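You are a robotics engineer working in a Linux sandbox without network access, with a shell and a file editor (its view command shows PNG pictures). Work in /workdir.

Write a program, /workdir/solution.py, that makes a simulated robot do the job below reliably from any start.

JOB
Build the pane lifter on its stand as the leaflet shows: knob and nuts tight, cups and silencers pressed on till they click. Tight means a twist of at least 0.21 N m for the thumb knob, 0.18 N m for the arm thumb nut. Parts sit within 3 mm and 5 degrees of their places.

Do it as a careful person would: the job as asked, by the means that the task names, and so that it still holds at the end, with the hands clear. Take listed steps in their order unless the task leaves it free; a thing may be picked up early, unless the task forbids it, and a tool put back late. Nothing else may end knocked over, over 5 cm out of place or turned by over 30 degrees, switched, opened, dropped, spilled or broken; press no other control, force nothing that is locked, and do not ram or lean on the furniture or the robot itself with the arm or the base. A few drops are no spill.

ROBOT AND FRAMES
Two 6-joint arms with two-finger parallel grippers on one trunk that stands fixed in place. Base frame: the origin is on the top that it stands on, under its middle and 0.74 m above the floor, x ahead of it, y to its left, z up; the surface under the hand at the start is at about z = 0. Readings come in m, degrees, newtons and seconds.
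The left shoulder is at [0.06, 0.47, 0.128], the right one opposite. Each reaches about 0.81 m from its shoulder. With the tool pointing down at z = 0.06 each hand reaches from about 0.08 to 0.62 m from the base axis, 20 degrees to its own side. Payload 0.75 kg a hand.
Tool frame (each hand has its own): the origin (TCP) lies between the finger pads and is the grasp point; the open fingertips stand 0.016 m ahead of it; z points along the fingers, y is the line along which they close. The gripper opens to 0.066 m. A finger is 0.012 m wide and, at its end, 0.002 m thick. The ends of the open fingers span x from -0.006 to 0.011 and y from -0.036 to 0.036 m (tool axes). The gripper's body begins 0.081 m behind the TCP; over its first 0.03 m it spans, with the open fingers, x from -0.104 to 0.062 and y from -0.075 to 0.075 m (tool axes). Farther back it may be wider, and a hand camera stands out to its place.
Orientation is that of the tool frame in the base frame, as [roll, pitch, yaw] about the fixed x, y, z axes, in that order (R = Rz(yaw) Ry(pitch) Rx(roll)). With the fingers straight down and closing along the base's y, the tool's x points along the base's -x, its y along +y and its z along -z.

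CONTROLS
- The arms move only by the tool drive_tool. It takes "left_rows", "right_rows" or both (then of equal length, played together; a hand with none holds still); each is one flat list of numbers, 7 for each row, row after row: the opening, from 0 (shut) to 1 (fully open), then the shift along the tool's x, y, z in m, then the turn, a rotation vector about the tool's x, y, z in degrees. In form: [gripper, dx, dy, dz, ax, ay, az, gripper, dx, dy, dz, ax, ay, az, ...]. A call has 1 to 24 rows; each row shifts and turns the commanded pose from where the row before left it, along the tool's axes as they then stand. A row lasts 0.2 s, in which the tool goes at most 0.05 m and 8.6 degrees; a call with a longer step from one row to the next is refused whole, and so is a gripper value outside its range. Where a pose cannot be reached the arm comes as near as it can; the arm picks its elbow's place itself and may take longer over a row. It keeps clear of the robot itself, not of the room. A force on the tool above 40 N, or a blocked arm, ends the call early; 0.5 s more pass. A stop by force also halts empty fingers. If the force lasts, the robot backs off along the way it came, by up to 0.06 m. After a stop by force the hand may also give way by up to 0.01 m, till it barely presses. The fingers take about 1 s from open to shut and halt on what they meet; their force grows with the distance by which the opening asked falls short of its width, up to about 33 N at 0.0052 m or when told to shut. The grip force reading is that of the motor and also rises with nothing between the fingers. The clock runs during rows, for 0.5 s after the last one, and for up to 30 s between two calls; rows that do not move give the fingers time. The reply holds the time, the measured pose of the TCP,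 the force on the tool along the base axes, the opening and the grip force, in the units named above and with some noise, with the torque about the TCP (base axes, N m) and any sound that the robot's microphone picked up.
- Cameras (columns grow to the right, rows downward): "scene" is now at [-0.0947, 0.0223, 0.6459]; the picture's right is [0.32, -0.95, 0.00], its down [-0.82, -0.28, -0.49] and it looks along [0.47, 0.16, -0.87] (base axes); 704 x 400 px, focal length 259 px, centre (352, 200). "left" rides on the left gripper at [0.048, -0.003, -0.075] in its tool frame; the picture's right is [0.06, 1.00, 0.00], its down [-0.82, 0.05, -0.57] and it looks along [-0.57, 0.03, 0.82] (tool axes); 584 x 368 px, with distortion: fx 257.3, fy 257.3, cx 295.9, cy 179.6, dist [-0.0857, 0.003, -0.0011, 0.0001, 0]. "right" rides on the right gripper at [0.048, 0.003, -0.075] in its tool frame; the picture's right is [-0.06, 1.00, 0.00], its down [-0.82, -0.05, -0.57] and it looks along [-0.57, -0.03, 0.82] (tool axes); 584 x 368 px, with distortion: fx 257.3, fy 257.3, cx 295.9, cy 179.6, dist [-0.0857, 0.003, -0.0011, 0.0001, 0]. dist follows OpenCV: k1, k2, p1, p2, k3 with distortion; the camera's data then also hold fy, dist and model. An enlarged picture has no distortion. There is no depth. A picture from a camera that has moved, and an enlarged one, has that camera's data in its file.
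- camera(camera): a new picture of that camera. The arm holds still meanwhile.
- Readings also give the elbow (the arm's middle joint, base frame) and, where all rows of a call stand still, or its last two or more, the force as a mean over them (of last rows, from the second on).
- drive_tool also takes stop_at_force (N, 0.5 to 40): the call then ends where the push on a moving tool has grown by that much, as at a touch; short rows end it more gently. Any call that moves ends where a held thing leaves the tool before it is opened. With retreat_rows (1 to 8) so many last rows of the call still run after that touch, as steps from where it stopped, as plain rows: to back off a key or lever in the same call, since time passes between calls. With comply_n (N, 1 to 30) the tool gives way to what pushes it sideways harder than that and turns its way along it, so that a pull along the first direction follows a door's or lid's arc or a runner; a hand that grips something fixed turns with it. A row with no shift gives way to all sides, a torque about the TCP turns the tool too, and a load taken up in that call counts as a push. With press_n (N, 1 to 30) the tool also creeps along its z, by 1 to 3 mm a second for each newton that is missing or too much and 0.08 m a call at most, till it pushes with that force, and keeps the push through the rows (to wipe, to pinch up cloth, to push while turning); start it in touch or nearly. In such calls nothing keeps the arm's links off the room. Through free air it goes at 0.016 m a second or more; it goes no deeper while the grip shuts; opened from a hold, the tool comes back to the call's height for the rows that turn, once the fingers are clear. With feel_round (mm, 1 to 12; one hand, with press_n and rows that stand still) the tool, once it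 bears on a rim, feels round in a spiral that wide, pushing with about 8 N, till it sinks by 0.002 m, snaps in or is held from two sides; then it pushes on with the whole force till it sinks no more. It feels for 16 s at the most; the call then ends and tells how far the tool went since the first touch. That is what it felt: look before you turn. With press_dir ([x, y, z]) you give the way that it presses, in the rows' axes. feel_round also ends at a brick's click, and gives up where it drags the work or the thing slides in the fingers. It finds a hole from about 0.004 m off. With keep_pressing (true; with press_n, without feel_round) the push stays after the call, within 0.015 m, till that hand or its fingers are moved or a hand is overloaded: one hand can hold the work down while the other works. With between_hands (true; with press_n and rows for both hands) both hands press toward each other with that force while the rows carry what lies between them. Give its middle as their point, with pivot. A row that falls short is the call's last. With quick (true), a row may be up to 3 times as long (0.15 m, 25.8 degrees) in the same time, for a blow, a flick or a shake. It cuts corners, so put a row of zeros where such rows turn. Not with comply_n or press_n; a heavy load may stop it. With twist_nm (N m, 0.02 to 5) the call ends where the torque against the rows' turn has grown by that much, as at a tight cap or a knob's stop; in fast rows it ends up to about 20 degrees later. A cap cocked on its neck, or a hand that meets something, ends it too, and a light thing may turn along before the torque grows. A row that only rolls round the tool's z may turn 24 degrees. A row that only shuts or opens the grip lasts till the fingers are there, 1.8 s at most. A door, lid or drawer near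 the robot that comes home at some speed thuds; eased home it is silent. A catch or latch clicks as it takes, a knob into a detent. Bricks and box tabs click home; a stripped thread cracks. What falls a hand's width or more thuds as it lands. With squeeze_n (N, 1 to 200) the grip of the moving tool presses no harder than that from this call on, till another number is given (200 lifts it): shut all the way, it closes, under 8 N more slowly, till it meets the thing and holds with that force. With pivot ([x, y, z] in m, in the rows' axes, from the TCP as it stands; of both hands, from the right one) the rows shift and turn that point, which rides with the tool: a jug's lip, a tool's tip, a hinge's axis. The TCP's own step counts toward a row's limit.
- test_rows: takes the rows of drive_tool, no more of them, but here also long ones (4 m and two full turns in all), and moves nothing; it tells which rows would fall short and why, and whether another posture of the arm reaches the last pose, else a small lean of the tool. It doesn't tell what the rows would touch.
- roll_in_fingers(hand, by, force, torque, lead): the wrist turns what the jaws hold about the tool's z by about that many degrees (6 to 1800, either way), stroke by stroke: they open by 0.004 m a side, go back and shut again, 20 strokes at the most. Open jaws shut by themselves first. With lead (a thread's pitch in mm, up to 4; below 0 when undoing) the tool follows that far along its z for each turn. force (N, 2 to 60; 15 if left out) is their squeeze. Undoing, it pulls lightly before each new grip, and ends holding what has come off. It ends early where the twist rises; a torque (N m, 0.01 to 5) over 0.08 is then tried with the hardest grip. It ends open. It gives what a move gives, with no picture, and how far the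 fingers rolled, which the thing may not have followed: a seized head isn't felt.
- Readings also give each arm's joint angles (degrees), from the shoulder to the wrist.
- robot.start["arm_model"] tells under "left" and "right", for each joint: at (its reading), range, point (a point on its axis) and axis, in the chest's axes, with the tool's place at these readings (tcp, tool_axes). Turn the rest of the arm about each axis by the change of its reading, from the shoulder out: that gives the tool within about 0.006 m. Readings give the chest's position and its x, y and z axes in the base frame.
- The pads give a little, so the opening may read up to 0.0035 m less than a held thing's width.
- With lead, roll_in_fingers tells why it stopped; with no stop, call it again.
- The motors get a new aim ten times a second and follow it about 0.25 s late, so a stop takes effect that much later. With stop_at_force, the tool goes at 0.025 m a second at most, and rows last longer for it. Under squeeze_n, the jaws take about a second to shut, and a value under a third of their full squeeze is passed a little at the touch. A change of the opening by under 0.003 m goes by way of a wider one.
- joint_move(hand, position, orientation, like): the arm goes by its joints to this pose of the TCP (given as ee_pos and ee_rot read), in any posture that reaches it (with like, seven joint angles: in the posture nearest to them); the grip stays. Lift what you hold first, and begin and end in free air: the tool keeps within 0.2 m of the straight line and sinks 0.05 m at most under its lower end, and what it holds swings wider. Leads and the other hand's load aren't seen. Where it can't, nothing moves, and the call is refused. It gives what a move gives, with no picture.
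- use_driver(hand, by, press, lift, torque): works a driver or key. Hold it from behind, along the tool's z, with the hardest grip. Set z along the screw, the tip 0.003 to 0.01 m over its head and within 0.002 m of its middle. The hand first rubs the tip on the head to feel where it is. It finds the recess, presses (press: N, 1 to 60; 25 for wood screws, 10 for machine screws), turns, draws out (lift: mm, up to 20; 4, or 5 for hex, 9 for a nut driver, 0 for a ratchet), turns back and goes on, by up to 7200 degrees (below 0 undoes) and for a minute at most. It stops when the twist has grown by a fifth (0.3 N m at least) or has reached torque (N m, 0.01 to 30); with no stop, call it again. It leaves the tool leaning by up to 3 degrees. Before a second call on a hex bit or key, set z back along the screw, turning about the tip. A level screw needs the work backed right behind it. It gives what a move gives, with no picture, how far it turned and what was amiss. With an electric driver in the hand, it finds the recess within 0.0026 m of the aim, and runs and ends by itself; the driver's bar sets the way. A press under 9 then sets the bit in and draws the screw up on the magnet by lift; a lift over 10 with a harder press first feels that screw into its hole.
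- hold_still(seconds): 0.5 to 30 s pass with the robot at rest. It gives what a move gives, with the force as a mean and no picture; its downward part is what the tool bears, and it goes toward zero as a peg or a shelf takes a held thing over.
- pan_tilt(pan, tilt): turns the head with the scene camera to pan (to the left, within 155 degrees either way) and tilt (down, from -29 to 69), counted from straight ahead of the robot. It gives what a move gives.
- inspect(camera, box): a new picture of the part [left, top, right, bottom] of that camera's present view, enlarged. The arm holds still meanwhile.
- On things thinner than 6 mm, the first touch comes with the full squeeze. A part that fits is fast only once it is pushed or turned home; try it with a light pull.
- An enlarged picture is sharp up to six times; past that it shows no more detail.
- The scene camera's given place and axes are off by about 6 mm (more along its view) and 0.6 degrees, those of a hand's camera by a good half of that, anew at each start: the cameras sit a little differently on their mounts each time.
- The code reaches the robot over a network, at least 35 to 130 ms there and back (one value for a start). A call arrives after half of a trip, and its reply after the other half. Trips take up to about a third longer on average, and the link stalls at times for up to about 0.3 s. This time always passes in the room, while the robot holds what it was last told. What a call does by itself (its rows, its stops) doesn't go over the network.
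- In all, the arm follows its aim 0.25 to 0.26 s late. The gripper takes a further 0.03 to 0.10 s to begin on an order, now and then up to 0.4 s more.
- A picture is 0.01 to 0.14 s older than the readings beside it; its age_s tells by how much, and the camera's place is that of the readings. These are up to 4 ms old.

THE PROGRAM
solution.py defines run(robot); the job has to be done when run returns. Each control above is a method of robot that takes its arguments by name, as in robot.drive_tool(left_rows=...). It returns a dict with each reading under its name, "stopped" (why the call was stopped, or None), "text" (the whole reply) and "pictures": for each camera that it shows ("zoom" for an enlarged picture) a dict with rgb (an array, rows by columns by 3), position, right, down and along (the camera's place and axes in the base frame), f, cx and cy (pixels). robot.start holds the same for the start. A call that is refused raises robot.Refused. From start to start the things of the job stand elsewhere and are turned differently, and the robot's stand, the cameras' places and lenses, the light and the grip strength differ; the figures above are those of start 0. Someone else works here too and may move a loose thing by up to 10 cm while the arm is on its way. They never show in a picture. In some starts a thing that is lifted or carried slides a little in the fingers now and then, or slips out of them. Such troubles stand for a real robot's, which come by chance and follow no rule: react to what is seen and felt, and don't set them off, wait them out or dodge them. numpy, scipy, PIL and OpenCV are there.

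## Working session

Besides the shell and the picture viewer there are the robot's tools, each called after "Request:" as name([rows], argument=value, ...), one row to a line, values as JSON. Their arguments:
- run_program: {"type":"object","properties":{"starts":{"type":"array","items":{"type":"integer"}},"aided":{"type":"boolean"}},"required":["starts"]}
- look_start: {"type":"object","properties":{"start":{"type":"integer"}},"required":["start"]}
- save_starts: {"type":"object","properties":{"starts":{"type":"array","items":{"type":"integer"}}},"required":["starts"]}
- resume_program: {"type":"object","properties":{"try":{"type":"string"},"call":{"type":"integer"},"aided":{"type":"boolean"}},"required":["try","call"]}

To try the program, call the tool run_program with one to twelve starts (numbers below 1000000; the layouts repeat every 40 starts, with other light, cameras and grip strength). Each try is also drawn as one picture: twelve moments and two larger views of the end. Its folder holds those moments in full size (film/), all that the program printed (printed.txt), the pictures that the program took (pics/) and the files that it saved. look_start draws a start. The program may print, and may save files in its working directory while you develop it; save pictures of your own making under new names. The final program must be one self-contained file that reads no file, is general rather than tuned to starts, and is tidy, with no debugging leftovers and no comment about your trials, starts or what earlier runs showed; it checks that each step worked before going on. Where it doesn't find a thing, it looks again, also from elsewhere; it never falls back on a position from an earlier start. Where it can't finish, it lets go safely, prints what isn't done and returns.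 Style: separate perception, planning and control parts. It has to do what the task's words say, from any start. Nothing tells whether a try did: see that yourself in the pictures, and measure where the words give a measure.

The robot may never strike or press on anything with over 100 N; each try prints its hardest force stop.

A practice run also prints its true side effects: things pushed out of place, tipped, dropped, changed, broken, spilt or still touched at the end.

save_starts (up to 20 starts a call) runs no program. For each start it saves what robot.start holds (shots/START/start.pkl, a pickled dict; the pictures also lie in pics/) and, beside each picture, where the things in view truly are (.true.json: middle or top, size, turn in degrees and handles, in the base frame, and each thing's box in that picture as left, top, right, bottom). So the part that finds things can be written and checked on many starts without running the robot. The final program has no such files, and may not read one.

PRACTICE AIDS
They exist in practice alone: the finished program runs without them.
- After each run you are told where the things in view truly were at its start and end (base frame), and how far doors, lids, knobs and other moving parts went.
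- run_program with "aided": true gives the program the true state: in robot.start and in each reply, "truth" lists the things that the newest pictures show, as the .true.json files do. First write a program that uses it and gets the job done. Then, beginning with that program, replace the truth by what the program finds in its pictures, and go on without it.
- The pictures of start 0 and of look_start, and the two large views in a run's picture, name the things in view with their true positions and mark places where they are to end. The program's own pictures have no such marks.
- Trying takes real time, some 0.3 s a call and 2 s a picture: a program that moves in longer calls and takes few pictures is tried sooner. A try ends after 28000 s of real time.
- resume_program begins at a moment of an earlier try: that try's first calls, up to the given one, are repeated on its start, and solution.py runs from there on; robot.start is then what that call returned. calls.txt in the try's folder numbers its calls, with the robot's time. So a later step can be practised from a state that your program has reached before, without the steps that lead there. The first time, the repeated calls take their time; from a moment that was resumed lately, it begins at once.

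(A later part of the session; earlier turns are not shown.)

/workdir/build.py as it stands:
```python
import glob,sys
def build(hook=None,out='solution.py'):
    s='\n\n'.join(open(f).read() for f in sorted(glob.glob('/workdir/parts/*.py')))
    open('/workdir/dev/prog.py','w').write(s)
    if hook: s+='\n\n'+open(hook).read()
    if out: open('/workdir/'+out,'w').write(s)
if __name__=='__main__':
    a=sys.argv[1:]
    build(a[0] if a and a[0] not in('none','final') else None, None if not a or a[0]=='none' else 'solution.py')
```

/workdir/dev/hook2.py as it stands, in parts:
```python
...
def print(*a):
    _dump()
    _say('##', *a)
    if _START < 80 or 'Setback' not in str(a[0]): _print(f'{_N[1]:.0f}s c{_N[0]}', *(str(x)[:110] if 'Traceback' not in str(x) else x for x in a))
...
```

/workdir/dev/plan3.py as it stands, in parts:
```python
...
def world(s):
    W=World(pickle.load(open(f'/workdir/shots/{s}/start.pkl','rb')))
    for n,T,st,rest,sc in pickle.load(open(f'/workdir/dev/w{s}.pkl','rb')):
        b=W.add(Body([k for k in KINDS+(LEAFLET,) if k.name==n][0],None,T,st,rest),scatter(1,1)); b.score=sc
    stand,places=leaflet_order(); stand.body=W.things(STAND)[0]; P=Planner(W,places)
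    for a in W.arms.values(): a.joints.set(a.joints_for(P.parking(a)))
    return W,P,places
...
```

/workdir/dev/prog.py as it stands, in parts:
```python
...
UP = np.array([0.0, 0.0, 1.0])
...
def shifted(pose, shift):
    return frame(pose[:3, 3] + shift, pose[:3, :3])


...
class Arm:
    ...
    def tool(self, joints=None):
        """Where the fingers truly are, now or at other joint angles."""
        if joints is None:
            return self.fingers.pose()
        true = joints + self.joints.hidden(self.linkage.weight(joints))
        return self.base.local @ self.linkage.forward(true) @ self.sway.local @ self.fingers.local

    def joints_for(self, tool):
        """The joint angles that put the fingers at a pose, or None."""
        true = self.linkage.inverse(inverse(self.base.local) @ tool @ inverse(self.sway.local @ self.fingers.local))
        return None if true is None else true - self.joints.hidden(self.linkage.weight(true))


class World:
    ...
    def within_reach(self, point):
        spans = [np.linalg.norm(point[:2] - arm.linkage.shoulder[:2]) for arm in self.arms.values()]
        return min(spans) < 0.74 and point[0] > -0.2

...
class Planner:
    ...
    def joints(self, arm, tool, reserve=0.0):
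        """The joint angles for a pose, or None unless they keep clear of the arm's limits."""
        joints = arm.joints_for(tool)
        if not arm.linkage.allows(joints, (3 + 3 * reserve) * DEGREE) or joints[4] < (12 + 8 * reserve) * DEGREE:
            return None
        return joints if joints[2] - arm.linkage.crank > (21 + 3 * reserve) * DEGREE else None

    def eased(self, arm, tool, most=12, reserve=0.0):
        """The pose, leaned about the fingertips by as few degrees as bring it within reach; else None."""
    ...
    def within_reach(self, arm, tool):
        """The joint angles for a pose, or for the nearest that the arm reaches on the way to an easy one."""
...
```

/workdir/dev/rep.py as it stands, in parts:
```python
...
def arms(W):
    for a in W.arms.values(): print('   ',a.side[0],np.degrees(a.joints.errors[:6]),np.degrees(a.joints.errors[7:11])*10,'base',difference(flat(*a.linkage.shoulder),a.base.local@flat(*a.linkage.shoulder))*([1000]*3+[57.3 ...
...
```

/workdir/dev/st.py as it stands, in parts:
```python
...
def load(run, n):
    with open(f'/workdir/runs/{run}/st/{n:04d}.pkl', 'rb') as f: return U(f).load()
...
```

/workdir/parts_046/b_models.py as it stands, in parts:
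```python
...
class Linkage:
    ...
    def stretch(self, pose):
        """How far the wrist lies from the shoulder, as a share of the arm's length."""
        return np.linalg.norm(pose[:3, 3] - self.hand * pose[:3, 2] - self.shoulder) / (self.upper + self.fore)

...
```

```bash
cd /workdir; cat parts/f_control.py; cd dev; ./lg 047_start209 918 936 170; ./lg 047_start209 952 975 170
```

```text
# ======================================================================================
# Control
# ======================================================================================

class Setback(Exception):
    """A step did not go as planned and has to be tried anew."""


class Link:
    """The way to the robot. Every reply brings what is known of the arms up to date."""

    def __init__(self, robot, world):
        self.robot, self.world = robot, world
        self.has_clicked = False     # whether a part was heard to snap on, and has not popped off since

    def call(self, control, **arguments):
        try:
            reply = getattr(self.robot, control)(**arguments)
        except self.robot.Refused as refusal:
            raise Setback(f"{control} was refused: {refusal}") from refusal
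        for sound in re.findall("snap|click|pop", str(reply.get("heard"))):
            self.has_clicked = sound != "pop"
        return reply

    def move(self, control, **arguments):
        reply = self.call(control, **arguments)
        for arm in self.world.arms.values():
            arm.take(reply)
        return reply

    def picture(self, camera, box=None):
        if box is None:
            return View(self.call("camera", camera=camera)["pictures"][camera])
        return View(self.call("inspect", camera=camera, box=[int(edge) for edge in box])["pictures"]["zoom"])


class Hand:
    """Moves one arm. Its joints sag and stick, so each is aimed past its goal by what it will stay behind."""

    SAG = np.radians([0, -0.162, -0.137, 0, -0.3, 0])              # per N m of weight
    PLAY = np.radians([0.15, 0.15, 0.22, 0.1, 0.13, 0.17])
    PLAY_PER_LOAD = np.radians([0, 0.095, 0.055, 0, 0.05, 0])
    ROLL_STIFFNESS = 0.15 / DEGREE                                 # N m per radian that the roll joint stays behind
    STRIDE, SWING, SPIN = 40 * MM, 8 * DEGREE, 23 * DEGREE         # the most that one row shifts, turns and rolls

    def __init__(self, link, arm):
        self.link, self.arm, self.linkage = link, arm, arm.linkage
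        self.aim = arm.readings.copy()
        self.aim_is_known = False
        self.opening = min(arm.width, FULL_OPENING)

    def lead(self, joints, ways):
        """The aim that brings the joints there, each coming the given way (from -1 to 1; 0 leaves it at ease)."""
        carried = self.arm.held.kind.weight if self.arm.held else 0
        load = self.linkage.weight(joints) + self.linkage.pushing(joints, carried)
        return joints + self.SAG * load + ways * (self.PLAY + self.PLAY_PER_LOAD * np.abs(load))

    def checked(self, reply):
        if reply["stopped"]:
            self.aim, self.aim_is_known = self.arm.readings.copy(), False
            raise Setback(f"the {self.arm.side} arm was stopped: {reply['stopped']}")

    def set_aim(self, aim):
        pose = self.linkage.forward(aim)
        reply = self.link.move("joint_move", hand=self.arm.side, position=pose[:3, 3].tolist(),
                               orientation=Rotation.from_matrix(pose[:3, :3]).as_euler("xyz", degrees=True).tolist(),
                               like=self.linkage.to_readings(aim))
        self.aim, self.aim_is_known = aim, True
        self.checked(reply)

    def relax(self, push=0.0):
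        """Aims at where the arm stands, so that it presses on nothing, or else down with so many newtons."""
        self.set_aim(self.lead(self.arm.readings, 0) - self.SAG * self.linkage.pushing(self.arm.readings, push))

    def drive(self, steps, **options):
        rows = [[self.opening / FULL_OPENING, *step[:3], *np.degrees(step[3:])] for step in steps]
        for first in range(0, len(rows), 24):
            numbers = np.ravel(rows[first:first + 24]).tolist()
            self.checked(self.link.move("drive_tool", **{self.arm.side + "_rows": numbers}, **options))

    def set_opening(self, opening):
        self.opening = min(opening, FULL_OPENING)
        self.drive([np.zeros(6)])

    def follow(self, route):
        """Goes along a route of joint angles, a list of legs, and halts briefly between the legs."""
        if not self.aim_is_known:
            self.relax()
        if not self.linkage.allows(self.aim, 2 * DEGREE):            # rows cannot lead a joint off its end
            self.set_aim(self.lead(route[0][0], 0))
        steps, joints, pose = [], self.arm.readings, self.linkage.forward(self.aim)
        aim, ways = self.aim, np.zeros(6)
        for leg in route:
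            for goal in leg:
                ways = np.clip(ways + (goal - joints) / (0.3 * DEGREE), -1, 1)
                joints, aim = goal, self.lead(goal, ways)
                end = self.linkage.forward(aim)
                step = difference(pose, end)
                count = math.ceil(max(np.linalg.norm(step[:3]) / self.STRIDE, np.linalg.norm(step[3:]) / self.SWING))
                for left in range(count, 0, -1):
                    steps.append(difference(pose, end) / left)
                    pose = pose @ nudge(steps[-1])
            steps.append(np.zeros(6))
        self.drive(steps[:-1])
        self.aim = aim
        if np.abs(self.arm.readings - joints).max() > 5 * DEGREE:
            self.aim, self.aim_is_known = self.arm.readings.copy(), False
            raise Setback(f"the {self.arm.side} arm fell short of its route")

    def step(self, tool, push=0.0):
        """One short move toward a pose of the fingers, pushing down with so many newtons. Returns what is left."""
        goal = self.arm.joints_for(tool)
        if not self.linkage.allows(goal):
            raise Setback(f"the {self.arm.side} arm cannot reach its goal")
        change, at_ease = goal - self.arm.readings, self.lead(goal, 0)
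        resting = np.clip((self.aim + change - at_ease) / (self.lead(goal, 1) - at_ease), -0.6, 0.6)
        aim = self.lead(goal, np.where(np.abs(change) > 0.03 * DEGREE, np.sign(change), resting))
        self.set_aim(aim - self.SAG * self.linkage.pushing(goal, push))
        return tool[:3, 3] - self.arm.tool()[:3, 3]

    def reach(self, tool, aside=0.5 * MM, height=1.2 * MM, tries=4):
        """Brings the fingers to a pose nearby."""
        for _ in range(tries):
            left = self.step(tool)
            if np.hypot(*left[:2]) < aside and abs(left[2]) < height:
                break

    def rub(self, radius):
        """Swings the hand about the wrist, so that the fingertips go round a spiral and come back to its middle."""
        wrist = frame(-UP * self.linkage.hand)
        poses = [np.eye(4)]
        for index, size in enumerate(np.r_[np.linspace(0.3, 1, 21), 0.6, 0.3, 0]):
            swing = size * radius / self.linkage.hand * about_z(index * 50 * DEGREE)[:, 0]
            poses.append(wrist @ frame(axes=turn(swing + UP * size * math.sin(index / 1.7) * DEGREE)) @ inverse(wrist))
        self.drive([difference(start, end) for start, end in zip(poses, poses[1:])])

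    def roll(self, angle, twist=None):
        """Turns the last joint alone to an angle. Returns False where a twist (N m) ended that early."""
        if not self.aim_is_known:
            self.relax()
        change = angle - self.aim[5]
        count = max(math.ceil(abs(change) / self.SPIN), 1)
        try:
            self.drive([np.r_[np.zeros(5), change / count]] * count, **({"twist_nm": twist} if twist else {}))
        except Setback as setback:
            if twist and "torque" in str(setback):
                return False
            raise
        self.aim = np.r_[self.aim[:5], angle]
        return True

    def twist(self):
        """The torque with which the last joint turns what the fingers hold."""
        return (self.aim[5] - self.arm.readings[5] - self.PLAY[5]) * self.ROLL_STIFFNESS
c920  look r F1.00 arm^0.94 sta0.84 bea^0.84 eje^0.98 cup^0.97 sil^0.77 
c920 DONE far right cup aside 0.4 h -0.5 ang 0.2
c920 PICK suction cup upright right [ 614.9 -142.7   21.1] lean 30  cpu 76
c924  look r F1.00 cup1.00 
c928  look r F1.00 cup0.92 
c930  reach 3.1/0.5 0.6/0.7
c932 ## Setback: the right arm cannot rise
c933 ## Setback while backing off: the right arm cannot rise
c933 MOUNT near right cup right [300.4  31.6 102.6]
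c933 ## Setback: the right arm has no clear route
c934 ## Setback while backing off: the right arm cannot rise
c934 MOUNT near right cup right [300.4  31.6 102.6]
c934 ## Setback: the right arm has no clear route
c935 ## Setback while backing off: the right arm cannot rise
c935 PUT upright  [ 220. -240.] lean 30
c935 ## Setback: the right arm has no clear route
c936 ## Setback while backing off: the right arm cannot rise
c936 PUT upright  [ 140. -200.] lean 30
c936 ## Setback: the right arm has no clear route
c952 ## Setback while backing off: the right arm cannot rise
c952 PUT upright  [ 300. -120.] lean 30
c952 ## Setback: the right arm has no clear route
c953 ## Setback while backing off: the right arm cannot rise
c953 PUT upright  [ 480. -400.] lean 30
c958  look r cup*1.00 hol0.62 held [ 1.5  0.2 -5.6] -30.2 rx-0.1 w34.3
c959  look r cup*1.00 hol0.71 held [ 1.5  0.2 -5.6] -30.0 rx-0.2 w34.3
c961  reach 0.3/0.6
c968  lower 7.0 -> -6.0: 0.3/0.7 0.1/0.5 0.6/1.1 0.4/0.5 0.4/1.6 0.3/3.4 0.3/3.5  F [-1.8, -1.5, 11.7]
c972  look r F0.98 cup0.99 hol0.70 
c972 PICK suction cup upright right [ 480.8 -399.8   21. ] lean 15  cpu 438
c974  look r F0.99 cup1.00 hol0.70 
```

```bash
cd /workdir; cat parts/a_geom.py; cat dev/hook.py; cat dev/st.py; cat dev/cl.py
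```

```text
"""Builds the pane lifter on its stand with two arms.

Geometry and models come first, then perception (World), planning (Planner), control (Hand) and the job (Job).
Lengths are in metres and angles in radians, unless a comment says otherwise.
"""
import math
import re
from dataclasses import dataclass
from functools import cached_property, lru_cache, partial

import cv2
import numpy as np
from scipy.spatial import ConvexHull, cKDTree
from scipy.spatial.transform import Rotation

MM = 0.001
DEGREE = math.pi / 180
UP = np.array([0.0, 0.0, 1.0])


# ======================================================================================
# Rigid motions
# ======================================================================================

def turn(vector):
    return cv2.Rodrigues(np.array(vector, float))[0]


def turn_vector(matrix):
    sine = np.array([matrix[2, 1] - matrix[1, 2], matrix[0, 2] - matrix[2, 0], matrix[1, 0] - matrix[0, 1]]) / 2
    angle = math.atan2(math.hypot(*sine), (matrix.trace() - 1) / 2)
    return sine / np.sinc(angle / math.pi) if angle < 3 else Rotation.from_matrix(matrix).as_rotvec()


def frame(position=(0.0, 0.0, 0.0), axes=None):
    pose = np.eye(4)
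    pose[:3, 3] = position
    if axes is not None:
        pose[:3, :3] = axes
    return pose


def about_y(angle):
    cos, sin = math.cos(angle), math.sin(angle)
    return np.array([[cos, 0, sin], [0, 1, 0], [-sin, 0, cos]])


def about_z(angle):
    cos, sin = math.cos(angle), math.sin(angle)
    return np.array([[cos, -sin, 0], [sin, cos, 0], [0, 0, 1]])


def flat(x, y, z=0.0, yaw=0.0):
    return frame((x, y, z), about_z(yaw))


def downward(yaw, lean=0.0):
    """The axes of a tool that points down with its x away from a heading, then leans toward that heading."""
    return about_z(yaw) @ about_y(math.pi - lean)


def inverse(pose):
    return frame(-pose[:3, :3].T @ pose[:3, 3], pose[:3, :3].T)


def apply(pose, points):
    return np.asarray(points, float) @ pose[:3, :3].T + pose[:3, 3]


def nudge(step):
    """A pose from three shifts and a rotation vector."""
    return frame(step[:3], turn(step[3:]))


def difference(start, end):
    """The step, in the axes of start, that leads to end."""
    change = inverse(start) @ end
    return np.r_[change[:3, 3], turn_vector(change[:3, :3])]


def adjoint(pose):
    """Carries a small step from the axes of pose into the axes around it."""
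    x, y, z = pose[:3, 3]
    result = np.zeros((6, 6))
    result[:3, :3] = result[3:, 3:] = pose[:3, :3]
    result[:3, 3:] = np.array([[0, -z, y], [z, 0, -x], [-y, x, 0]]) @ pose[:3, :3]
    return result


def shifted(pose, shift):
    return frame(pose[:3, 3] + shift, pose[:3, :3])


def turned(pose, rotation, point):
    """The pose turned by a rotation matrix about a point."""
    return frame(point - rotation @ point, rotation) @ pose


def heading(pose):
    return math.atan2(pose[1, 0], pose[0, 0])


def tilt(pose):
    return math.acos(np.clip(pose[2, 2], -1, 1))


def scatter(shift, spin, point=(0.0, 0.0, 0.0)):
    """The covariance of a pose that may shift (mm, per axis) and turn about a point (degrees, per axis)."""
    spread = adjoint(frame(point)) * np.r_[np.ones(3) * shift * MM, np.ones(3) * spin * DEGREE]
    return spread @ spread.T


def wrap(angle, period=2 * np.pi):
    return (angle + period / 2) % period - period / 2


def unit(vectors):
    return vectors / np.maximum(np.linalg.norm(vectors, axis=-1, keepdims=True), 1e-12)


# ======================================================================================
# Shapes
# ======================================================================================

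class Solid:
    """A convex piece, kept as corner points and bounding planes."""

    def __init__(self, corners):
        self.corners = np.array(corners, float)
        planes = np.unique(ConvexHull(self.corners).equations.round(7), axis=0)
        self.normals, self.offsets = planes[:, :3], planes[:, 3]
        self.middle = (self.corners.min(0) + self.corners.max(0)) / 2

    def skin(self, spacing):
        """Points that cover the surface, no farther apart than the spacing."""
        points = []
        for a, b, c in self.corners[ConvexHull(self.corners).simplices]:
            count = math.ceil(max(np.linalg.norm([b - a, c - a, c - b], axis=1)) / spacing * 2)
            i, j = np.triu_indices(count + 1)
            points.append(a + (np.outer(i, b - a) + np.outer(count - j, c - a)) / count)
        points = np.vstack(points)
        kept = np.unique(np.round(points / spacing), axis=0, return_index=True)[1]
        return np.vstack([self.corners, points[kept]])

    def hides(self, eye, rays, margin):
        """Which rays from the eye pass through this piece."""
        slope = self.normals @ rays.T
        slope[slope == 0] = 1e-12
        crossing = (margin - self.normals @ eye - self.offsets)[:, None] / slope
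        return np.where(slope < 0, crossing, 0).max(0) < np.where(slope > 0, crossing, 1).min(0)


def grazes(rays, balls):
    """Which rays from the origin (columns) pass through which balls (rows), each given as x, y, z and radius."""
    dots, lengths = balls[:, :3] @ rays.T, (rays * rays).sum(1)
    along = np.clip(dots / lengths, 0, 1)
    return along * (2 * dots - along * lengths) > (balls ** 2 @ (1, 1, 1, -1))[:, None]


def spread_out(counts):
    """For so many samples on each of several edges: the edge of each sample, and how far along it lies (0 to 1)."""
    counts = counts.astype(int)
    edge = np.repeat(np.arange(len(counts)), counts)
    return edge, (np.arange(len(edge)) - (np.cumsum(counts) - counts)[edge] + 0.5) / counts[edge]


def ball_around(points):
    middle = (points.min(0) + points.max(0)) / 2
    return np.r_[middle, np.linalg.norm(points - middle, axis=1).max() + 1 * MM]


class Shape:
    """Convex pieces with the edges that a camera can find on them. Sizes are given in mm."""

    def __init__(self):
        self.solids, self.lines, self.rings, self.cones = [], [], [], []

    def line(self, start, end):
        self.lines.append((np.array(start, float) * MM, np.array(end, float) * MM))
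        return self

    def outline(self, corners):
        for start, end in zip(corners, corners[1:] + corners[:1]):
            self.line(start, end)
        return self

    def ring(self, x, y, z, radius, weight=1):
        self.rings += [np.array([x, y, z, radius]) * MM] * weight
        return self

    def hull(self, corners):
        self.solids.append(Solid(np.array(corners, float) * MM))
        return self

    def box(self, x0, x1, y0, y1, z0, z1, foot=True):
        plan = [(x0, y0), (x1, y0), (x1, y1), (x0, y1)]
        for z in (z0, z1) if foot else (z1,):
            self.outline([(x, y, z) for x, y in plan])
        return self.hull([(x, y, z) for x, y in plan for z in (z0, z1)])

    def cone(self, x, y, z0, z1, r0, r1=None, rims=(1, 1), sides=1):
        """A round piece. The edges of its two rims and of its sides count so many times in a fit."""
        r1 = r0 if r1 is None else r1
        angles = np.linspace(0, 2 * np.pi, 20, endpoint=False)
        self.ring(x, y, z0, r0, rims[0]).ring(x, y, z1, r1, rims[1])
        self.cones += [np.array([x, y, z0, z1, r0, r1]) * MM] * sides
        return self.hull([(x + r * np.cos(a), y + r * np.sin(a), z) for z, r in ((z0, r0), (z1, r1)) for a in angles])

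    @cached_property
    def corners(self):
        return np.vstack([solid.corners for solid in self.solids])

    @cached_property
    def ball(self):
        return ball_around(self.corners)

    @cached_property
    def balls(self):
        return np.array([ball_around(solid.corners) for solid in self.solids])

    def skin(self, spacing):
        return np.vstack([solid.skin(spacing) for solid in self.solids])

    def gaps(self, points):
        """How far each of the points lies outside the shape."""
        return np.min([(points @ solid.normals.T + solid.offsets).max(1) for solid in self.solids], axis=0)

    def distance(self, points, far):
        """How far the nearest of the points lies outside the shape, at most `far`."""
        points = points[np.all((points > self.corners.min(0) - far) & (points < self.corners.max(0) + far), axis=1)]
        return self.gaps(points).min(initial=far) if len(points) else far

    def hides(self, eye, points, margin):
        """Which of the points the shape, grown by a margin, hides from the eye."""
        rays, hidden = points - eye, np.zeros(len(points), bool)
        for solid, near in zip(self.solids, grazes(rays, self.balls - np.append(eye, 0))):
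            near &= ~hidden
            if near.any():
                hidden[near] = solid.hides(eye, rays[near], margin)
        return hidden

    def contours(self, eye):
        """The straight edges, and the lines along which the round sides turn away from the eye."""
        lines = list(self.lines)
        for x, y, z0, z1, r0, r1 in self.cones:
            cosine = (r0 + (r1 - r0) * (eye[2] - z0) / (z1 - z0)) / max(math.hypot(eye[0] - x, eye[1] - y), 1e-9)
            for side in (-1, 1) if abs(cosine) < 1 else ():
                angle = math.atan2(eye[1] - y, eye[0] - x) + side * math.acos(cosine)
                lines.append([(x + r * math.cos(angle), y + r * math.sin(angle), z) for z, r in ((z0, r0), (z1, r1))])
        return np.array(lines).reshape(-1, 2, 3)

    def edges(self, eye, pitch):
        """Points on the edges seen from the eye, about pitch radians apart, and the edges' directions."""
        starts, ends = self.contours(eye).transpose(1, 0, 2)
        line, share = spread_out(np.minimum(np.linalg.norm(unit(ends - eye) - unit(starts - eye), axis=1) / pitch, 60))
        rings = np.array(self.rings).reshape(-1, 4)
        counts = np.minimum(2 * np.pi * rings[:, 3] / np.linalg.norm(rings[:, :3] - eye, axis=1) / pitch, 72)
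        ring, turns = spread_out(counts * (counts >= 5))
        cos, sin = np.cos(2 * np.pi * turns), np.sin(2 * np.pi * turns)
        points = np.vstack([starts[line] + share[:, None] * (ends - starts)[line],
                            rings[ring, :3] + rings[ring, 3:] * np.array([cos, sin, 0 * cos]).T])
        tangents = np.vstack([unit(ends - starts)[line], np.array([-sin, cos, 0 * cos]).T])
        shown = ~self.hides(eye, points, -0.03 * MM)
        return points[shown], tangents[shown]


class Group:
    """Several shapes, each with its pose, whose edges are sought together."""

    def __init__(self, members):
        self.members = members

    def edges(self, eye, pitch):
        edges = [(pose, *shape.edges(apply(inverse(pose), eye), pitch)) for shape, pose in self.members]
        return (np.vstack([apply(pose, points) for pose, points, _ in edges]),
                np.vstack([tangents @ pose[:3, :3].T for pose, _, tangents in edges]))
import os, sys, time, pickle, traceback
np.set_printoptions(precision=1, suppress=True, linewidth=250)
_LOG = None; _N = [0, 0]; _JOB = [None]
def _say(*a):
    _LOG.write(f"{_N[1]:.0f}s c{_N[0]} " + " ".join(str(x) for x in a) + "\n"); _LOG.flush()
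_DROP = [None]; _TRUE = {}; _START = int(os.getcwd().split('start')[-1]); _RNG = np.random.default_rng(_START)
def _inject(s, k):
    a = _DROP[0]; _DROP[0] = None; key = a.side + '_rows'; rows = np.reshape(k[key], (-1, 7)); n = int(_RNG.integers(0, len(rows) - 2))
    total = len(rows); rows = rows[:n + 3].copy(); rows[n:, 0] = min(1, (a.width + 0.02) / 0.066)
    _say('INJECT', a.held.kind.name, 'row', n, 'of', total); _COUNT[0] += 1
    s.robot.drive_tool(**{key: rows.ravel().tolist()})
    r = dict(s.robot.drive_tool(**{key: [0.] * 7})); _N[0] += 1; r['stopped'] = 'the held thing left the tool'; s.last = r
    return r
_COUNT = [0]
class _Dumper(pickle.Pickler):
    def persistent_id(s, o):
        if isinstance(o, Kind): return ('kind', o.name)
        if isinstance(o, type) and globals().get(o.__name__) is o: return ('class', o.__name__)
def _dump():
    J = _JOB[0]; os.makedirs('st', exist_ok=True)
    with open(f'st/{_N[0]:04d}.pkl', 'wb') as f: _Dumper(f).dump(J.planner)
class _Proxy:
    def __init__(s, robot): s.robot = robot; s.start = robot.start; s.Refused = robot.Refused
    def __getattr__(s, name):
        def call(**k):
            _N[0] += 1
            if _DROP[0] is not None and name == 'drive_tool' and _DROP[0].held and len(k.get(_DROP[0].side + '_rows', ())) > 35: return _inject(s, k)
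            r = getattr(s.robot, name)(**k)
            _N[1] = r.get('time', _N[1]); s.last = r
            pickle.dump((_N[0], name, k, {a: b for a, b in r.items() if a != 'pictures'}), _CALLS); _CALLS.flush()
            if r.get('heard'): _say('HEARD', r['heard'])
            if r.get('stopped'): _say('STOP', r['stopped'])
            return r
        return call
def _overlay(W, v, arm, found):
    im = v.rgb.copy(); cam = arm.camera if arm else W.scene; C = inverse(cam.pose())
    for b in W.in_sight(v, arm, cam)[:8]:
        u = Matcher(v, b.kind.shape, W.screens(arm, [b])).samples(C @ b.pose(), 5)[1]
        for x in u: im[int(x[1] + .5), int(x[0] + .5)] = (255, 0, 255) if b in found else (0, 255, 255)
    return im
def _wrap(cls, name, before=None, after=None):
    f = getattr(cls, name)
    def g(self, *a, **k):
        if before: before(self, *a, **k)
        r = f(self, *a, **k)
        if after: after(self, r, *a, **k)
        return r
    setattr(cls, name, g)
def _short(b): return b.kind.name.split()[-1][:3] + {'loose': '', 'held': '*', 'mounted': '^'}.get(b.state, '') if isinstance(b, Body) else 'F'
def _held(arm):
    b = arm.held
    return f"held {apply(b.local, b.grip.point) * 1000} {np.degrees(wrap(math.atan2(b.local[0, 2], b.local[2, 2]) - math.pi)):.1f} rx{np.degrees(b.local[1, 2]):.1f} w{arm.width * 1000:.1f}" if b else ''
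def _obs(W, found, v, arm=None):
    _say(' look', arm.side[0] if arm else 's', ' '.join(f"{_short(b)}{m.quality:.2f}" for b, m in list(found.items())[:7]), _held(arm) if arm else '')
    cv2.imwrite(f'ov/{_N[0]:04d}.jpg', _overlay(W, v, arm, found)[..., ::-1], [cv2.IMWRITE_JPEG_QUALITY, 92])
def _mis(place, body):
    a, h, t = place.misfit(body); return f"aside {a * 1000:.1f} h {h * 1000:.1f} ang {np.degrees(t):.1f}"
_wrap(World, 'observe', after=_obs)
_wrap(World, 'add', after=lambda W, r, b, c: _LOG and b.state != 'robot' and _say(' add', b.kind.name, b.rest, b.middle()[:2] * 1000))
_wrap(World, 'forget', before=lambda W, b: _say(' forget', b.kind.name, b.state, b.middle() * 1000))
_wrap(Job, 'pick', before=lambda J, g: _say('PICK', g.body.kind.name, g.body.rest, g.arm.side, g.body.middle() * 1000, 'lean %.0f' % np.degrees(math.acos(np.clip(-(g.body.pose() @ g.local)[2, 2], -1, 1))), '' if g.way is UP else g.way, 'cpu %.0f' % time.process_time()))
_wrap(Planner, 'way_out', after=lambda P, r, g: r is not None and len(r) > 1 and _say(' SIDESTEP', r[1] * 1000))
_wrap(Job, 'put_down', before=lambda J, a, d: _say('PUT', d.rest, 'spill' * d.spills, d.pose[:2, 3] * 1000, 'lean %.0f' % np.degrees(math.acos(np.clip(-(d.pose @ inverse(a.held.local))[2, 2], -1, 1)))))
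_wrap(Job, 'mount', before=lambda J, a, d: _say('MOUNT', d.place.name, a.side, d.pose[:3, 3] * 1000))
def _vec(a, p): return (a.tool()[:3, :3].T @ ((a.held.pose() - p.seat())[:3, 3] * (1, 1, 0)))[:2] * 1000
def _at(a, d): return '%s v %s' % (_mis(d.place, a.held), _vec(a, d.place)) if d.place else ''
_wrap(Job, 'lower', after=lambda J, r, a, d, s, e, g: _say(' lower %.1f -> %.1f:' % (s * 1000, e * 1000), ' '.join(_STEPS[-9:]), _at(a, d), 'F', _JOB[1].last[a.side + '_ft_force']), before=lambda *a: _STEPS.clear())
_wrap(Job, 'enter', after=lambda J, r, a, d, *x: _say(' entered', d.place.kind.name, _at(a, d), 'st %.3f' % a.linkage.stretch(a.linkage.forward(a.readings))))
def _rub(H, r, radius):
    a = H.arm
    _say(' rub %.1f' % (radius * 1000), 'd', difference(_RUB[0], a.tool())[:3] * 1000, 'F', _JOB[1].last[a.side + '_ft_force'])
_RUB = [None]
_wrap(Hand, 'rub', before=lambda H, r: _RUB.__setitem__(0, H.arm.tool()), after=_rub)
_wrap(Job, 'press', after=lambda J, r, a, d: _say(' pressed', _mis(d.place, a.held)))
_wrap(Job, 'tighten', after=lambda J, r, h, p: _say(' tighten', r, ' '.join(_TW)), before=lambda *a: _TW.clear())
_wrap(Job, 'regrip', after=lambda J, r, a, p: _say(' regrip w%.1f' % (a.width * 1000), apply(inverse(a.tool()), apply(p.seat(), p.kind.grip().point)) * 1000))
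_wrap(Job, 'confirm', after=lambda J, r, a, p: _say('DONE', p.name, _mis(p, p.body)))
_wrap(Job, 'mend', before=lambda J, p: _say('MEND', p.name, _mis(p, p.body)))
_STEPS = []; _TW = []
_wrap(Hand, 'step', after=lambda H, r, *a, **k: _STEPS.append('%.1f/%.1f' % (np.hypot(*r[:2]) * 1000, -r[2] * 1000)))
_wrap(Hand, 'reach', before=lambda *a, **k: _STEPS.clear(), after=lambda H, r, *a, **k: _say(' reach', ' '.join(_STEPS)))
_wrap(Hand, 'roll', after=lambda H, r, *a, **k: _TW.append('%.0f:%.2f' % (np.degrees(H.arm.readings[5]), H.twist())))
_wrap(Job, '__init__', after=lambda J, r, robot: _JOB.__setitem__(0, J))
_RF = ['']
_wrap(World, 'refind', before=lambda W, v, a: _RF.__setitem__(0, _held(a)), after=lambda W, r, v, a: _held(a) != _RF[0] and _say(' refind', _RF[0], '->', _held(a)))
_print = print
def print(*a):
    _dump()
    _say('##', *a)
    if _START < 80 or 'Setback' not in str(a[0]): _print(f'{_N[1]:.0f}s c{_N[0]}', *(str(x)[:110] if 'Traceback' not in str(x) else x for x in a))
_run = run
def run(robot):
    global _LOG, _CALLS
    _CALLS = open('calls.pkl', 'wb'); pickle.dump((0, 'start', {}, {a: b for a, b in robot.start.items() if a != 'pictures'}), _CALLS)
    os.makedirs('ov', exist_ok=True); _LOG = open('log.txt', 'w'); _JOB.append(_Proxy(robot))
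    try: _run(_JOB[1])
    except Exception: print(traceback.format_exc()[-900:])
    import resource; _print('cpu %.0f mem %.0f' % (time.process_time(), resource.getrusage(0).ru_maxrss / 1000))

def _tidy(J):
    W = J.world
    for i in range(12):
        arm = J.holder()
        if arm: J.attempt(J.bring, arm, J.deliveries >= 2); continue
        lost = [k for k in KINDS if len(W.things(k)) < min(k.count, _HAVE[k])]
        if lost:
            _dump(); _say('SEARCH', [k.name for k in lost])
            if not J.scout.search(lambda: all(len(W.things(k)) >= min(k.count, _HAVE[k]) for k in KINDS)):
                for k in KINDS: _HAVE[k] = len(W.things(k))
                return 'LOST'
        odd = [b for b in W.things(state='loose') if b.rest != 'upright' and b not in _GIVEN]
        if not odd: return 'ok %d' % i
        if i == 11: _GIVEN.extend(odd)
        J.attempt(J.fetch, J.first_place(odd[0].kind), odd[:1])
    return 'STUCK'
_HAVE = {}; _GIVEN = []
def _drop_test(J):
    J.scout.search(lambda: J.world.things(STAND)); J.stand.body = J.world.things(STAND)[0]
    J.scout.calibrate(J.stand.body); J.scout.search(J.world.is_complete); W = J.world
    for k in KINDS: _HAVE[k] = len(W.things(k))
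    def mount(arm, d):
        body = arm.held; _say('WOULD MOUNT', d.place.name)
        J.scout.go(arm, J.aim(arm, d, d.place.entries[0] + 30 * MM)); _say(' load', J.check_load(arm)); J.bring(arm, True)
    J.mount = mount; out = []
    kinds = [BEAM, EJECTOR, CROSS_ARM, CROSS_ARM, KNOB, NUT, SILENCER, SLEEVE, CUP, CUP, NUT]
    for i in _RNG.permutation(len(kinds)):
        kind = kinds[i]; bodies = [b for b in W.things(kind, 'loose') if b not in _GIVEN]
        if not bodies or _N[0] > 900: continue
        J.attempt(J.fetch, J.first_place(kind), [bodies[_RNG.integers(len(bodies))]])
        if not J.holder(): continue
        c0 = _N[0]; _DROP[0] = J.holder(); J.attempt(J.bring, J.holder(), False); _DROP[0] = None
        out.append('%s c%d %s' % (kind.name.split()[-1], c0, _tidy(J))); _say('RESULT', out[-1])
    _print('; '.join(out))
if 80 <= _START < 120: Job.work = _drop_test; Job.finish = lambda J: J.attempt(J.scout.park)
_lett = View.lettering; _SWAP = [160 <= _START < 200 and _START % 2]
def _lettering(V, kind, pose):
    r = _lett(V, kind, pose); _say(' LABEL %.2f %.2f' % tuple(r), 'swapped' * int(_SWAP[0]))
    if _SWAP[0] and max(r) > max(0.45, min(r) + 0.15): _SWAP[0] = 0; return r[::-1]
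    return r
View.lettering = _lettering
if 120 <= _START < 200:
    _ODDS, _MOST, _DO = ({CROSS_ARM: 0.85}, 3, (BEAM, EJECTOR, KNOB, CROSS_ARM)) if _START < 160 else ({EJECTOR: 1}, 2, (BEAM, EJECTOR, SILENCER))
    _wrap(Job, 'bring', before=lambda J, a, aside: _DROP.__setitem__(0, a if J.deliveries == 0 and a.held.rest == 'upright' and _COUNT[0] < _MOST and _RNG.random() < _ODDS.get(a.held.kind, 0) else None))
    _wrap(Job, 'pick', before=lambda J, g: _DROP.__setitem__(0, None))
    _fill = Job.fill; Job.ACTIONS = 20
    Job.fill = lambda J, p: _fill(J, p) if p.kind in _DO and p.name != 'right silencer' else setattr(p, 'is_done', True)
import pickle, sys, os
sys.path.insert(0, '/workdir/dev')
import prog
from prog import *
np.set_printoptions(precision=1, suppress=True, linewidth=200)
class U(pickle.Unpickler):
    def persistent_load(s, pid):
        if pid[0] == 'kind':
            return next(v for v in vars(prog).values() if isinstance(v, Kind) and v.name == pid[1])
        return getattr(prog, pid[1])
def load(run, n):
    with open(f'/workdir/runs/{run}/st/{n:04d}.pkl', 'rb') as f: return U(f).load()
def show(P):
    for b in P.world.bodies:
        if b.state != 'robot': print(b.kind.name, b.state, b.rest, b.middle() * 1000, 'yaw %.0f' % np.degrees(heading(b.pose())), 'score %.2f' % b.score)
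def plan(P, path='/tmp/m.png', extra=()):
    im = np.full((900, 1300, 3), 255, np.uint8)
    for b in P.world.bodies:
        pts = apply(b.pose(), b.kind.skin)
        col = (0, 0, 255) if b.kind is CROSS_ARM else (255, 0, 0) if b.kind is EJECTOR else (0, 160, 160) if b.kind is SLEEVE else (0, 0, 0) if b.kind is CUP else (130, 130, 130)
        for x, y, z in pts: cv2.circle(im, (int(650 - y * 1000), int(800 - x * 1000)), 1, col, -1)
    for pts in extra:
        for x, y, z in pts: cv2.circle(im, (int(650 - y * 1000), int(800 - x * 1000)), 1, (0, 200, 0), -1)
    cv2.imwrite(path, im)
def calls(run):
    out = []
    with open(f'/workdir/runs/{run}/calls.pkl', 'rb') as f:
        while True:
            try: out.append(pickle.load(f))
            except EOFError: return out
import json, glob
def pic_of(run, n):
    """The picture taken by call n."""
    C = calls(run); r = next(c for c in C if c[0] == n)
    idx = sum(1 for c in C if c[1] in ('camera', 'inspect') and c[0] <= n)
    cam = r[2]['camera'] if r[1] == 'camera' else 'zoom'
    fs = sorted(glob.glob(f'/workdir/runs/{run}/pics/*.png'))
    return fs, idx, cam
def raw(f):
    c = json.load(open(f[:-4] + '.json')); c = {k: (np.array(v) if isinstance(v, list) else v) for k, v in c.items()}
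    c['rgb'] = cv2.imread(f)[..., ::-1].copy(); return c
def views(run):
    fs = sorted(glob.glob(f'/workdir/runs/{run}/pics/*.png'), key=lambda f: int(os.path.basename(f).split('_')[0]))[3:]
    ns = [c[0] for c in calls(run) if c[1] in ('camera', 'inspect')]
    assert len(fs) == len(ns), (len(fs), len(ns))
    return dict(zip(ns, fs))
from st import *
run, a, b, side = sys.argv[1], int(sys.argv[2]), int(sys.argv[3]), sys.argv[4]
for c in calls(run):
    if a<=c[0]<=b and side+'_ee_pos' in c[3] and c[1] != 'camera':
        k=c[2]; r=c[3]; rows=k.get(side+'_rows')
        print(c[0], c[1][:5], len(rows)//7 if rows else '', np.array(r[side+'_ee_pos'])*1000, np.array(r[side+'_joint angles']), 'F', r[side+'_ft_force'], 'w', r[side+'_gripper_width'], (r.get('stopped') or '')[:40])
```

```bash
cd /workdir; python3 build.py none; grep -n "class Linkage" -A95 parts/b_models.py; cd dev; ls ../runs/047_start209/st | head; python3 cl.py 047_start209 920 958 right
cat > w1.py <<'E'
from st import *
P = load('047_start209', 932); arm = P.world.arms['right']
t = arm.tool(); print(t[:3,3]*1000, np.degrees(arm.readings), arm.linkage.stretch(t), np.degrees(arm.joints.errors))
for dz in (0, .005, .01, .02, .03, .045, .06, .09):
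    p = shifted(t, UP*dz); j = arm.joints_for(p)
    print(dz, 'st %.3f' % arm.linkage.stretch(p), None if j is None else np.degrees(j), P.joints(arm,p) is not None, P.eased(arm,p) is not None, P.within_reach(arm,p))
E
OMP_NUM_THREADS=1 python3 w1.py
```

```text
184:class Linkage:
185-    """The kinematics of one arm: waist, shoulder, elbow and a wrist whose three axes meet in a point."""
186-
187-    MASSES = np.array([0.8, 0.3, 0.5, 0.7])      # upper arm, elbow, forearm and hand, in kg
188-
189-    def __init__(self, model, chest):
190-        real = [0, 1, 3, 4, 5, 6]
191-        points = np.array(model["point"])[real] + chest
192-        self.shoulder = points[1]
193-        self.upper = np.linalg.norm(points[2] - points[1])
194-        self.fore = np.linalg.norm(points[4] - points[2])
195-        self.hand = np.linalg.norm(np.add(model["tcp"], chest) - points[4])
196-        upper = points[2] - points[1]
197-        self.crank = math.atan2(np.cross(UP, upper) @ model["axis"][1], upper[2]) - math.radians(model["at"][1])
198-        mirror = np.sign(model["axis"][0][2])
199-        self.signs = np.array([mirror, 1, 1, mirror, 1, mirror])
200-        self.low, self.high = np.radians(model["range"])[real].T
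201-
202-    def from_readings(self, degrees):
203-        return np.radians(np.delete(degrees, 2)) * self.signs
204-
205-    def refined(self, joints, pose):
206-        """The joint angles that agree best with rounded readings of themselves and of the tool's pose."""
207-        tool, points, axes = self.chain(joints)
208-        weights = np.r_[np.ones(3) / (0.06 * MM), np.ones(3) / (0.03 * DEGREE)]
209-        slopes = weights[:, None] * (adjoint(inverse(tool)) @ np.r_[np.cross(points, axes).T, axes.T])
210-        stiffness = slopes.T @ slopes + np.eye(6) / (0.03 * DEGREE) ** 2
211-        return joints + np.linalg.solve(stiffness, slopes.T @ (weights * difference(tool, pose)))
212-
213-    def to_readings(self, joints):
214-        return np.insert(np.degrees(joints * self.signs), 2, 0.0).tolist()
215-
216-    def chain(self, joints):
217-        """The tool's pose, and a point on each joint's axis with that axis."""
218-        waist = about_z(joints[0])
219-        elbow = self.shoulder + self.upper * waist @ about_y(joints[1] + self.crank)[:, 2]
220-        forearm = waist @ about_y(joints[1] + joints[2])
221-        wrist = elbow + self.fore * forearm[:, 2]
222-        hand = forearm @ about_z(joints[3]) @ about_y(joints[4])
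223-        points = np.array([self.shoulder, self.shoulder, elbow, wrist, wrist, wrist])
224-        axes = np.array([UP, waist[:, 1], waist[:, 1], forearm[:, 2], hand[:, 1], hand[:, 2]])
225-        return frame(wrist + self.hand * hand[:, 2], hand @ about_z(joints[5])), points, axes
226-
227-    def forward(self, joints):
228-        return self.chain(joints)[0]
229-
230-    def stretch(self, pose):
231-        """How far the wrist lies from the shoulder, as a share of the arm's length."""
232-        return np.linalg.norm(pose[:3, 3] - self.hand * pose[:3, 2] - self.shoulder) / (self.upper + self.fore)
233-
234-    def inverse(self, pose):
235-        """The joint angles for a pose of the tool, elbow up, or None where it lies out of reach."""
236-        x, y, z = pose[:3, 3] - self.hand * pose[:3, 2] - self.shoulder
237-        span = math.hypot(x, y, z)
238-        cosine = (span ** 2 - self.upper ** 2 - self.fore ** 2) / (2 * self.upper * self.fore)
239-        if abs(cosine) >= 1:
240-            return None
241-        bend = math.acos(cosine)
242-        upper = math.acos(z / span) - math.atan2(self.fore * math.sin(bend), self.upper + self.fore * cosine)
243-        waist = math.atan2(y, x)
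244-        rest = (about_z(waist) @ about_y(upper + bend)).T @ pose[:3, :3]
245-        return np.array([waist, upper - self.crank, bend + self.crank, math.atan2(rest[1, 2], rest[0, 2]),
246-                         math.acos(np.clip(rest[2, 2], -1, 1)), math.atan2(rest[2, 1], -rest[2, 0])])
247-
248-    def allows(self, joints, margin=0.0):
249-        return joints is not None and np.all(joints > self.low + margin) and np.all(joints < self.high - margin)
250-
251-    def weight(self, joints):
252-        """The torque of the arm's own weight about each joint."""
253-        pose, points, axes = self.chain(joints)
254-        shoulder, elbow, wrist = points[0], points[2], points[3]
255-        places = np.array([(shoulder + elbow) / 2, (2 * elbow + wrist) / 3, (elbow + 4 * wrist) / 5,
256-                           (wrist + pose[:3, 3]) / 2])
257-        borne = np.array([[1, 1, 1, 1]] * 2 + [[0, 1, 1, 1]] + [[0, 0, 0, 1]] * 3) * self.MASSES
258-        lever = borne @ places - borne.sum(1)[:, None] * points
259-        return 9.81 * (lever[:, 0] * axes[:, 1] - lever[:, 1] * axes[:, 0])
260-
261-    def pushing(self, joints, force):
262-        """The torque about each joint that pushes the tool down with a force."""
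263-        pose, points, axes = self.chain(joints)
264-        return force * (np.cross(pose[:3, 3] - points, -UP) * axes).sum(1)
0932.pkl
0933.pkl
0934.pkl
0935.pkl
0936.pkl
0937.pkl
0938.pkl
0939.pkl
0940.pkl
0941.pkl
921 drive 24 [ 387.5 -150.8  128.4] [ 42.5   7.2   0.  103.8   5.7  45.3  40.6] F [1.5, 1.1, 6.1] w 0.0524 
922 drive 24 [ 453.4 -234.5   83.5] [  34.4   10.3    0.   109.9  -14.2   34.8 -126.5] F [1.2, 2.4, 4.3] w 0.0524 
923 drive 14 [ 618.  -149.5   69.5] [  32.3   46.1    0.    52.9   -9.7   54.6 -157.2] F [-0.3, 0.7, 3.7] w 0.0524 
925 joint  [ 618.2 -149.4   51.7] [  32.3   47.1    0.    54.4   -9.9   52.3 -156.6] F [2.9, 1.6, 4.1] w 0.0524 
926 joint  [ 617.9 -149.5   38.8] [  32.3   47.8    0.    55.6  -10.2   50.4 -156.1] F [3.3, 1.1, 4.1] w 0.0524 
927 joint  [ 617.9 -149.5   27.6] [  32.3   48.6    0.    56.3  -10.4   49.1 -155.8] F [-0.5, 0.4, 3.6] w 0.0524 
929 joint  [ 619.9 -151.5   24.5] [  29.9   47.9    0.    58.3   -1.    45.9 -174.7] F [18.4, 10.9, -3.5] w 0.0524 
930 joint  [ 618.  -148.3   24.8] [  30.2   47.9    0.    58.3   -1.    45.8 -175.1] F [0.7, 0.4, 3.7] w 0.0524 
931 joint  [ 618.1 -148.1   24.6] [  30.2   47.9    0.    58.3   -0.9   45.8 -175.1] F [0.5, 0.3, -2.4] w 0.0524 
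932 drive 1 [ 618.4 -148.    24.9] [  30.2   47.9    0.    58.3   -0.9   45.6 -175.2] F [10.2, 5.0, 0.2] w 0.0349 
933 joint  [ 618.4 -148.    25. ] [  30.2   47.9    0.    58.4   -0.9   45.6 -175.2] F [8.1, 5.7, 0.6] w 0.0349 
934 joint  [ 618.5 -148.1   26.5] [  30.2   47.7    0.    58.6   -1.    45.5 -175.2] F [3.2, 1.0, 0.5] w 0.035 
935 joint  [ 618.7 -148.1   27.4] [  30.2   47.6    0.    58.6   -1.    45.5 -175.2] F [-2.0, -2.2, -3.0] w 0.035 
936 joint  [ 618.9 -147.9   28.8] [  30.2   47.5    0.    58.5   -1.    45.6 -175.1] F [1.4, 1.0, -0.9] w 0.035 
937 joint  [ 618.6 -147.8   30. ] [  30.2   47.4    0.    58.4   -1.    45.7 -175.1] F [-0.4, 0.4, -2.3] w 0.035 
938 joint  [ 618.7 -148.    31.3] [  30.2   47.3    0.    58.3   -1.    46.  -175.1] F [-8.3, -4.2, -2.5] w 0.0349 
939 joint  [ 619.2 -147.5   32.8] [  30.2   47.3    0.    58.1   -1.    46.1 -175.1] F [-3.1, -1.5, -0.9] w 0.0349 
940 joint  [ 619.3 -147.4   34.4] [  30.2   47.2    0.    57.9   -1.    46.3 -175.1] F [1.7, 1.9, -1.6] w 0.0345 
941 joint  [ 619.5 -147.3   35.5] [  30.2   47.1    0.    57.9   -0.9   46.3 -175.1] F [-0.2, -0.4, -2.1] w 0.0345 
942 joint  [ 619.6 -147.3   36.9] [  30.2   47.     0.    57.8   -0.9   46.5 -175.1] F [-3.5, -2.3, -2.2] w 0.0345 
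943 joint  [ 619.7 -147.4   38.2] [  30.2   47.     0.    57.7   -0.9   46.7 -175.2] F [4.1, 2.7, -0.5] w 0.0344 
944 joint  [ 619.7 -147.4   38.4] [  30.2   46.8    0.    58.2   -1.    46.1 -175.1] F [2.8, 0.6, -2.0] w 0.0344 
945 joint  [ 619.8 -147.3   39.9] [  30.2   46.6    0.    58.1   -1.    46.2 -175.1] F [1.9, 1.2, -2.0] w 0.0344 
946 joint  [ 620.  -147.4   41.1] [  30.2   46.5    0.    58.1   -1.    46.2 -175.1] F [-3.4, -2.4, -1.8] w 0.0344 
947 joint  [ 620.  -147.3   42.6] [  30.2   46.5    0.    57.9   -1.    46.5 -175.1] F [-5.8, -4.2, -2.2] w 0.0344 
948 joint  [ 619.9 -147.5   42.4] [  30.2   46.3    0.    58.4   -1.1   45.9 -175.1] F [-6.1, -4.4, -3.0] w 0.0344 
949 joint  [ 620.3 -146.9   45.1] [  30.2   46.2    0.    58.    -1.    46.3 -175. ] F [-1.4, 0.1, -0.4] w 0.0344 
950 joint  [ 619.8 -147.1   45.4] [  30.2   46.2    0.    57.9   -1.    46.6 -175. ] F [-7.9, -4.7, -2.9] w 0.0344 
951 joint  [ 620.4 -146.6   46.7] [  30.2   46.     0.    58.2   -1.2   46.1 -175. ] F [10.1, 5.4, 0.8] w 0.0344 
952 joint  [ 619.9 -146.8   47. ] [  30.3   45.9    0.    58.4   -1.2   46.1 -175. ] F [-7.7, -4.2, -2.6] w 0.0344 
953 joint  [ 620.8 -146.4   49.5] [  30.3   45.8    0.    58.1   -1.2   46.2 -175. ] F [3.4, 2.6, -0.6] w 0.0344 
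954 joint  [ 431.  -258.9   61.3] [  30.4    6.2    0.   121.8   -3.9   22.3 -171.8] F [9.6, 4.5, -2.4] w 0.0344 
955 drive 24 [ 437.5 -316.3   80.2] [  22.3   10.     0.   106.9   -0.4   54.7 -109.8] F [-9.6, -4.2, -1.4] w 0.0343 
956 drive 24 [ 474.6 -373.3   85.2] [ 11.5  30.8   0.   75.2   3.4  93.9 -26.2] F [-12.3, -3.1, -2.4] w 0.0343 
957 drive 9 [ 480.5 -401.3   77.1] [  7.   40.3   0.   63.5   5.  107.9   8.5] F [2.5, -0.1, 3.9] w 0.0343 
[ 614.4 -142.    24.6] [  30.2   47.9   58.3   -0.9   45.6 -175.2] 0.9048506040967023 [ 0.6  0.4 -0.1 -1.  -1.8 -0.5  0.   0.  -0.1 -0.1 -0.2  0. ]
0 st 0.905 [  30.2   47.9   58.3   -0.9   45.6 -175.2] False False [ 0.5  0.2  2.1 -0.1  0.3 -3. ]
0.005 st 0.906 [  30.2   47.6   58.    -0.9   46.3 -175.2] False False [ 0.5  0.2  2.1 -0.1  0.3 -3. ]
0.01 st 0.907 [  30.2   47.2   57.7   -0.8   47.  -175.3] False False [ 0.5  0.2  2.1 -0.1  0.3 -3. ]
0.02 st 0.910 [  30.2   46.6   56.9   -0.8   48.4 -175.3] False False [ 0.5  0.1  2.2 -0.1  0.3 -3. ]
0.03 st 0.912 [  30.2   46.    56.1   -0.8   49.8 -175.4] False False [ 0.5 -0.1  2.4 -0.1  0.3 -3. ]
0.045 st 0.917 [  30.1   45.2   54.6   -0.7   52.1 -175.5] False False None
0.06 st 0.923 [  30.1   44.6   52.8   -0.6   54.4 -175.6] False False None
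0.09 st 0.935 [  30.1   43.9   48.4   -0.5   59.6 -175.8] False False None
```

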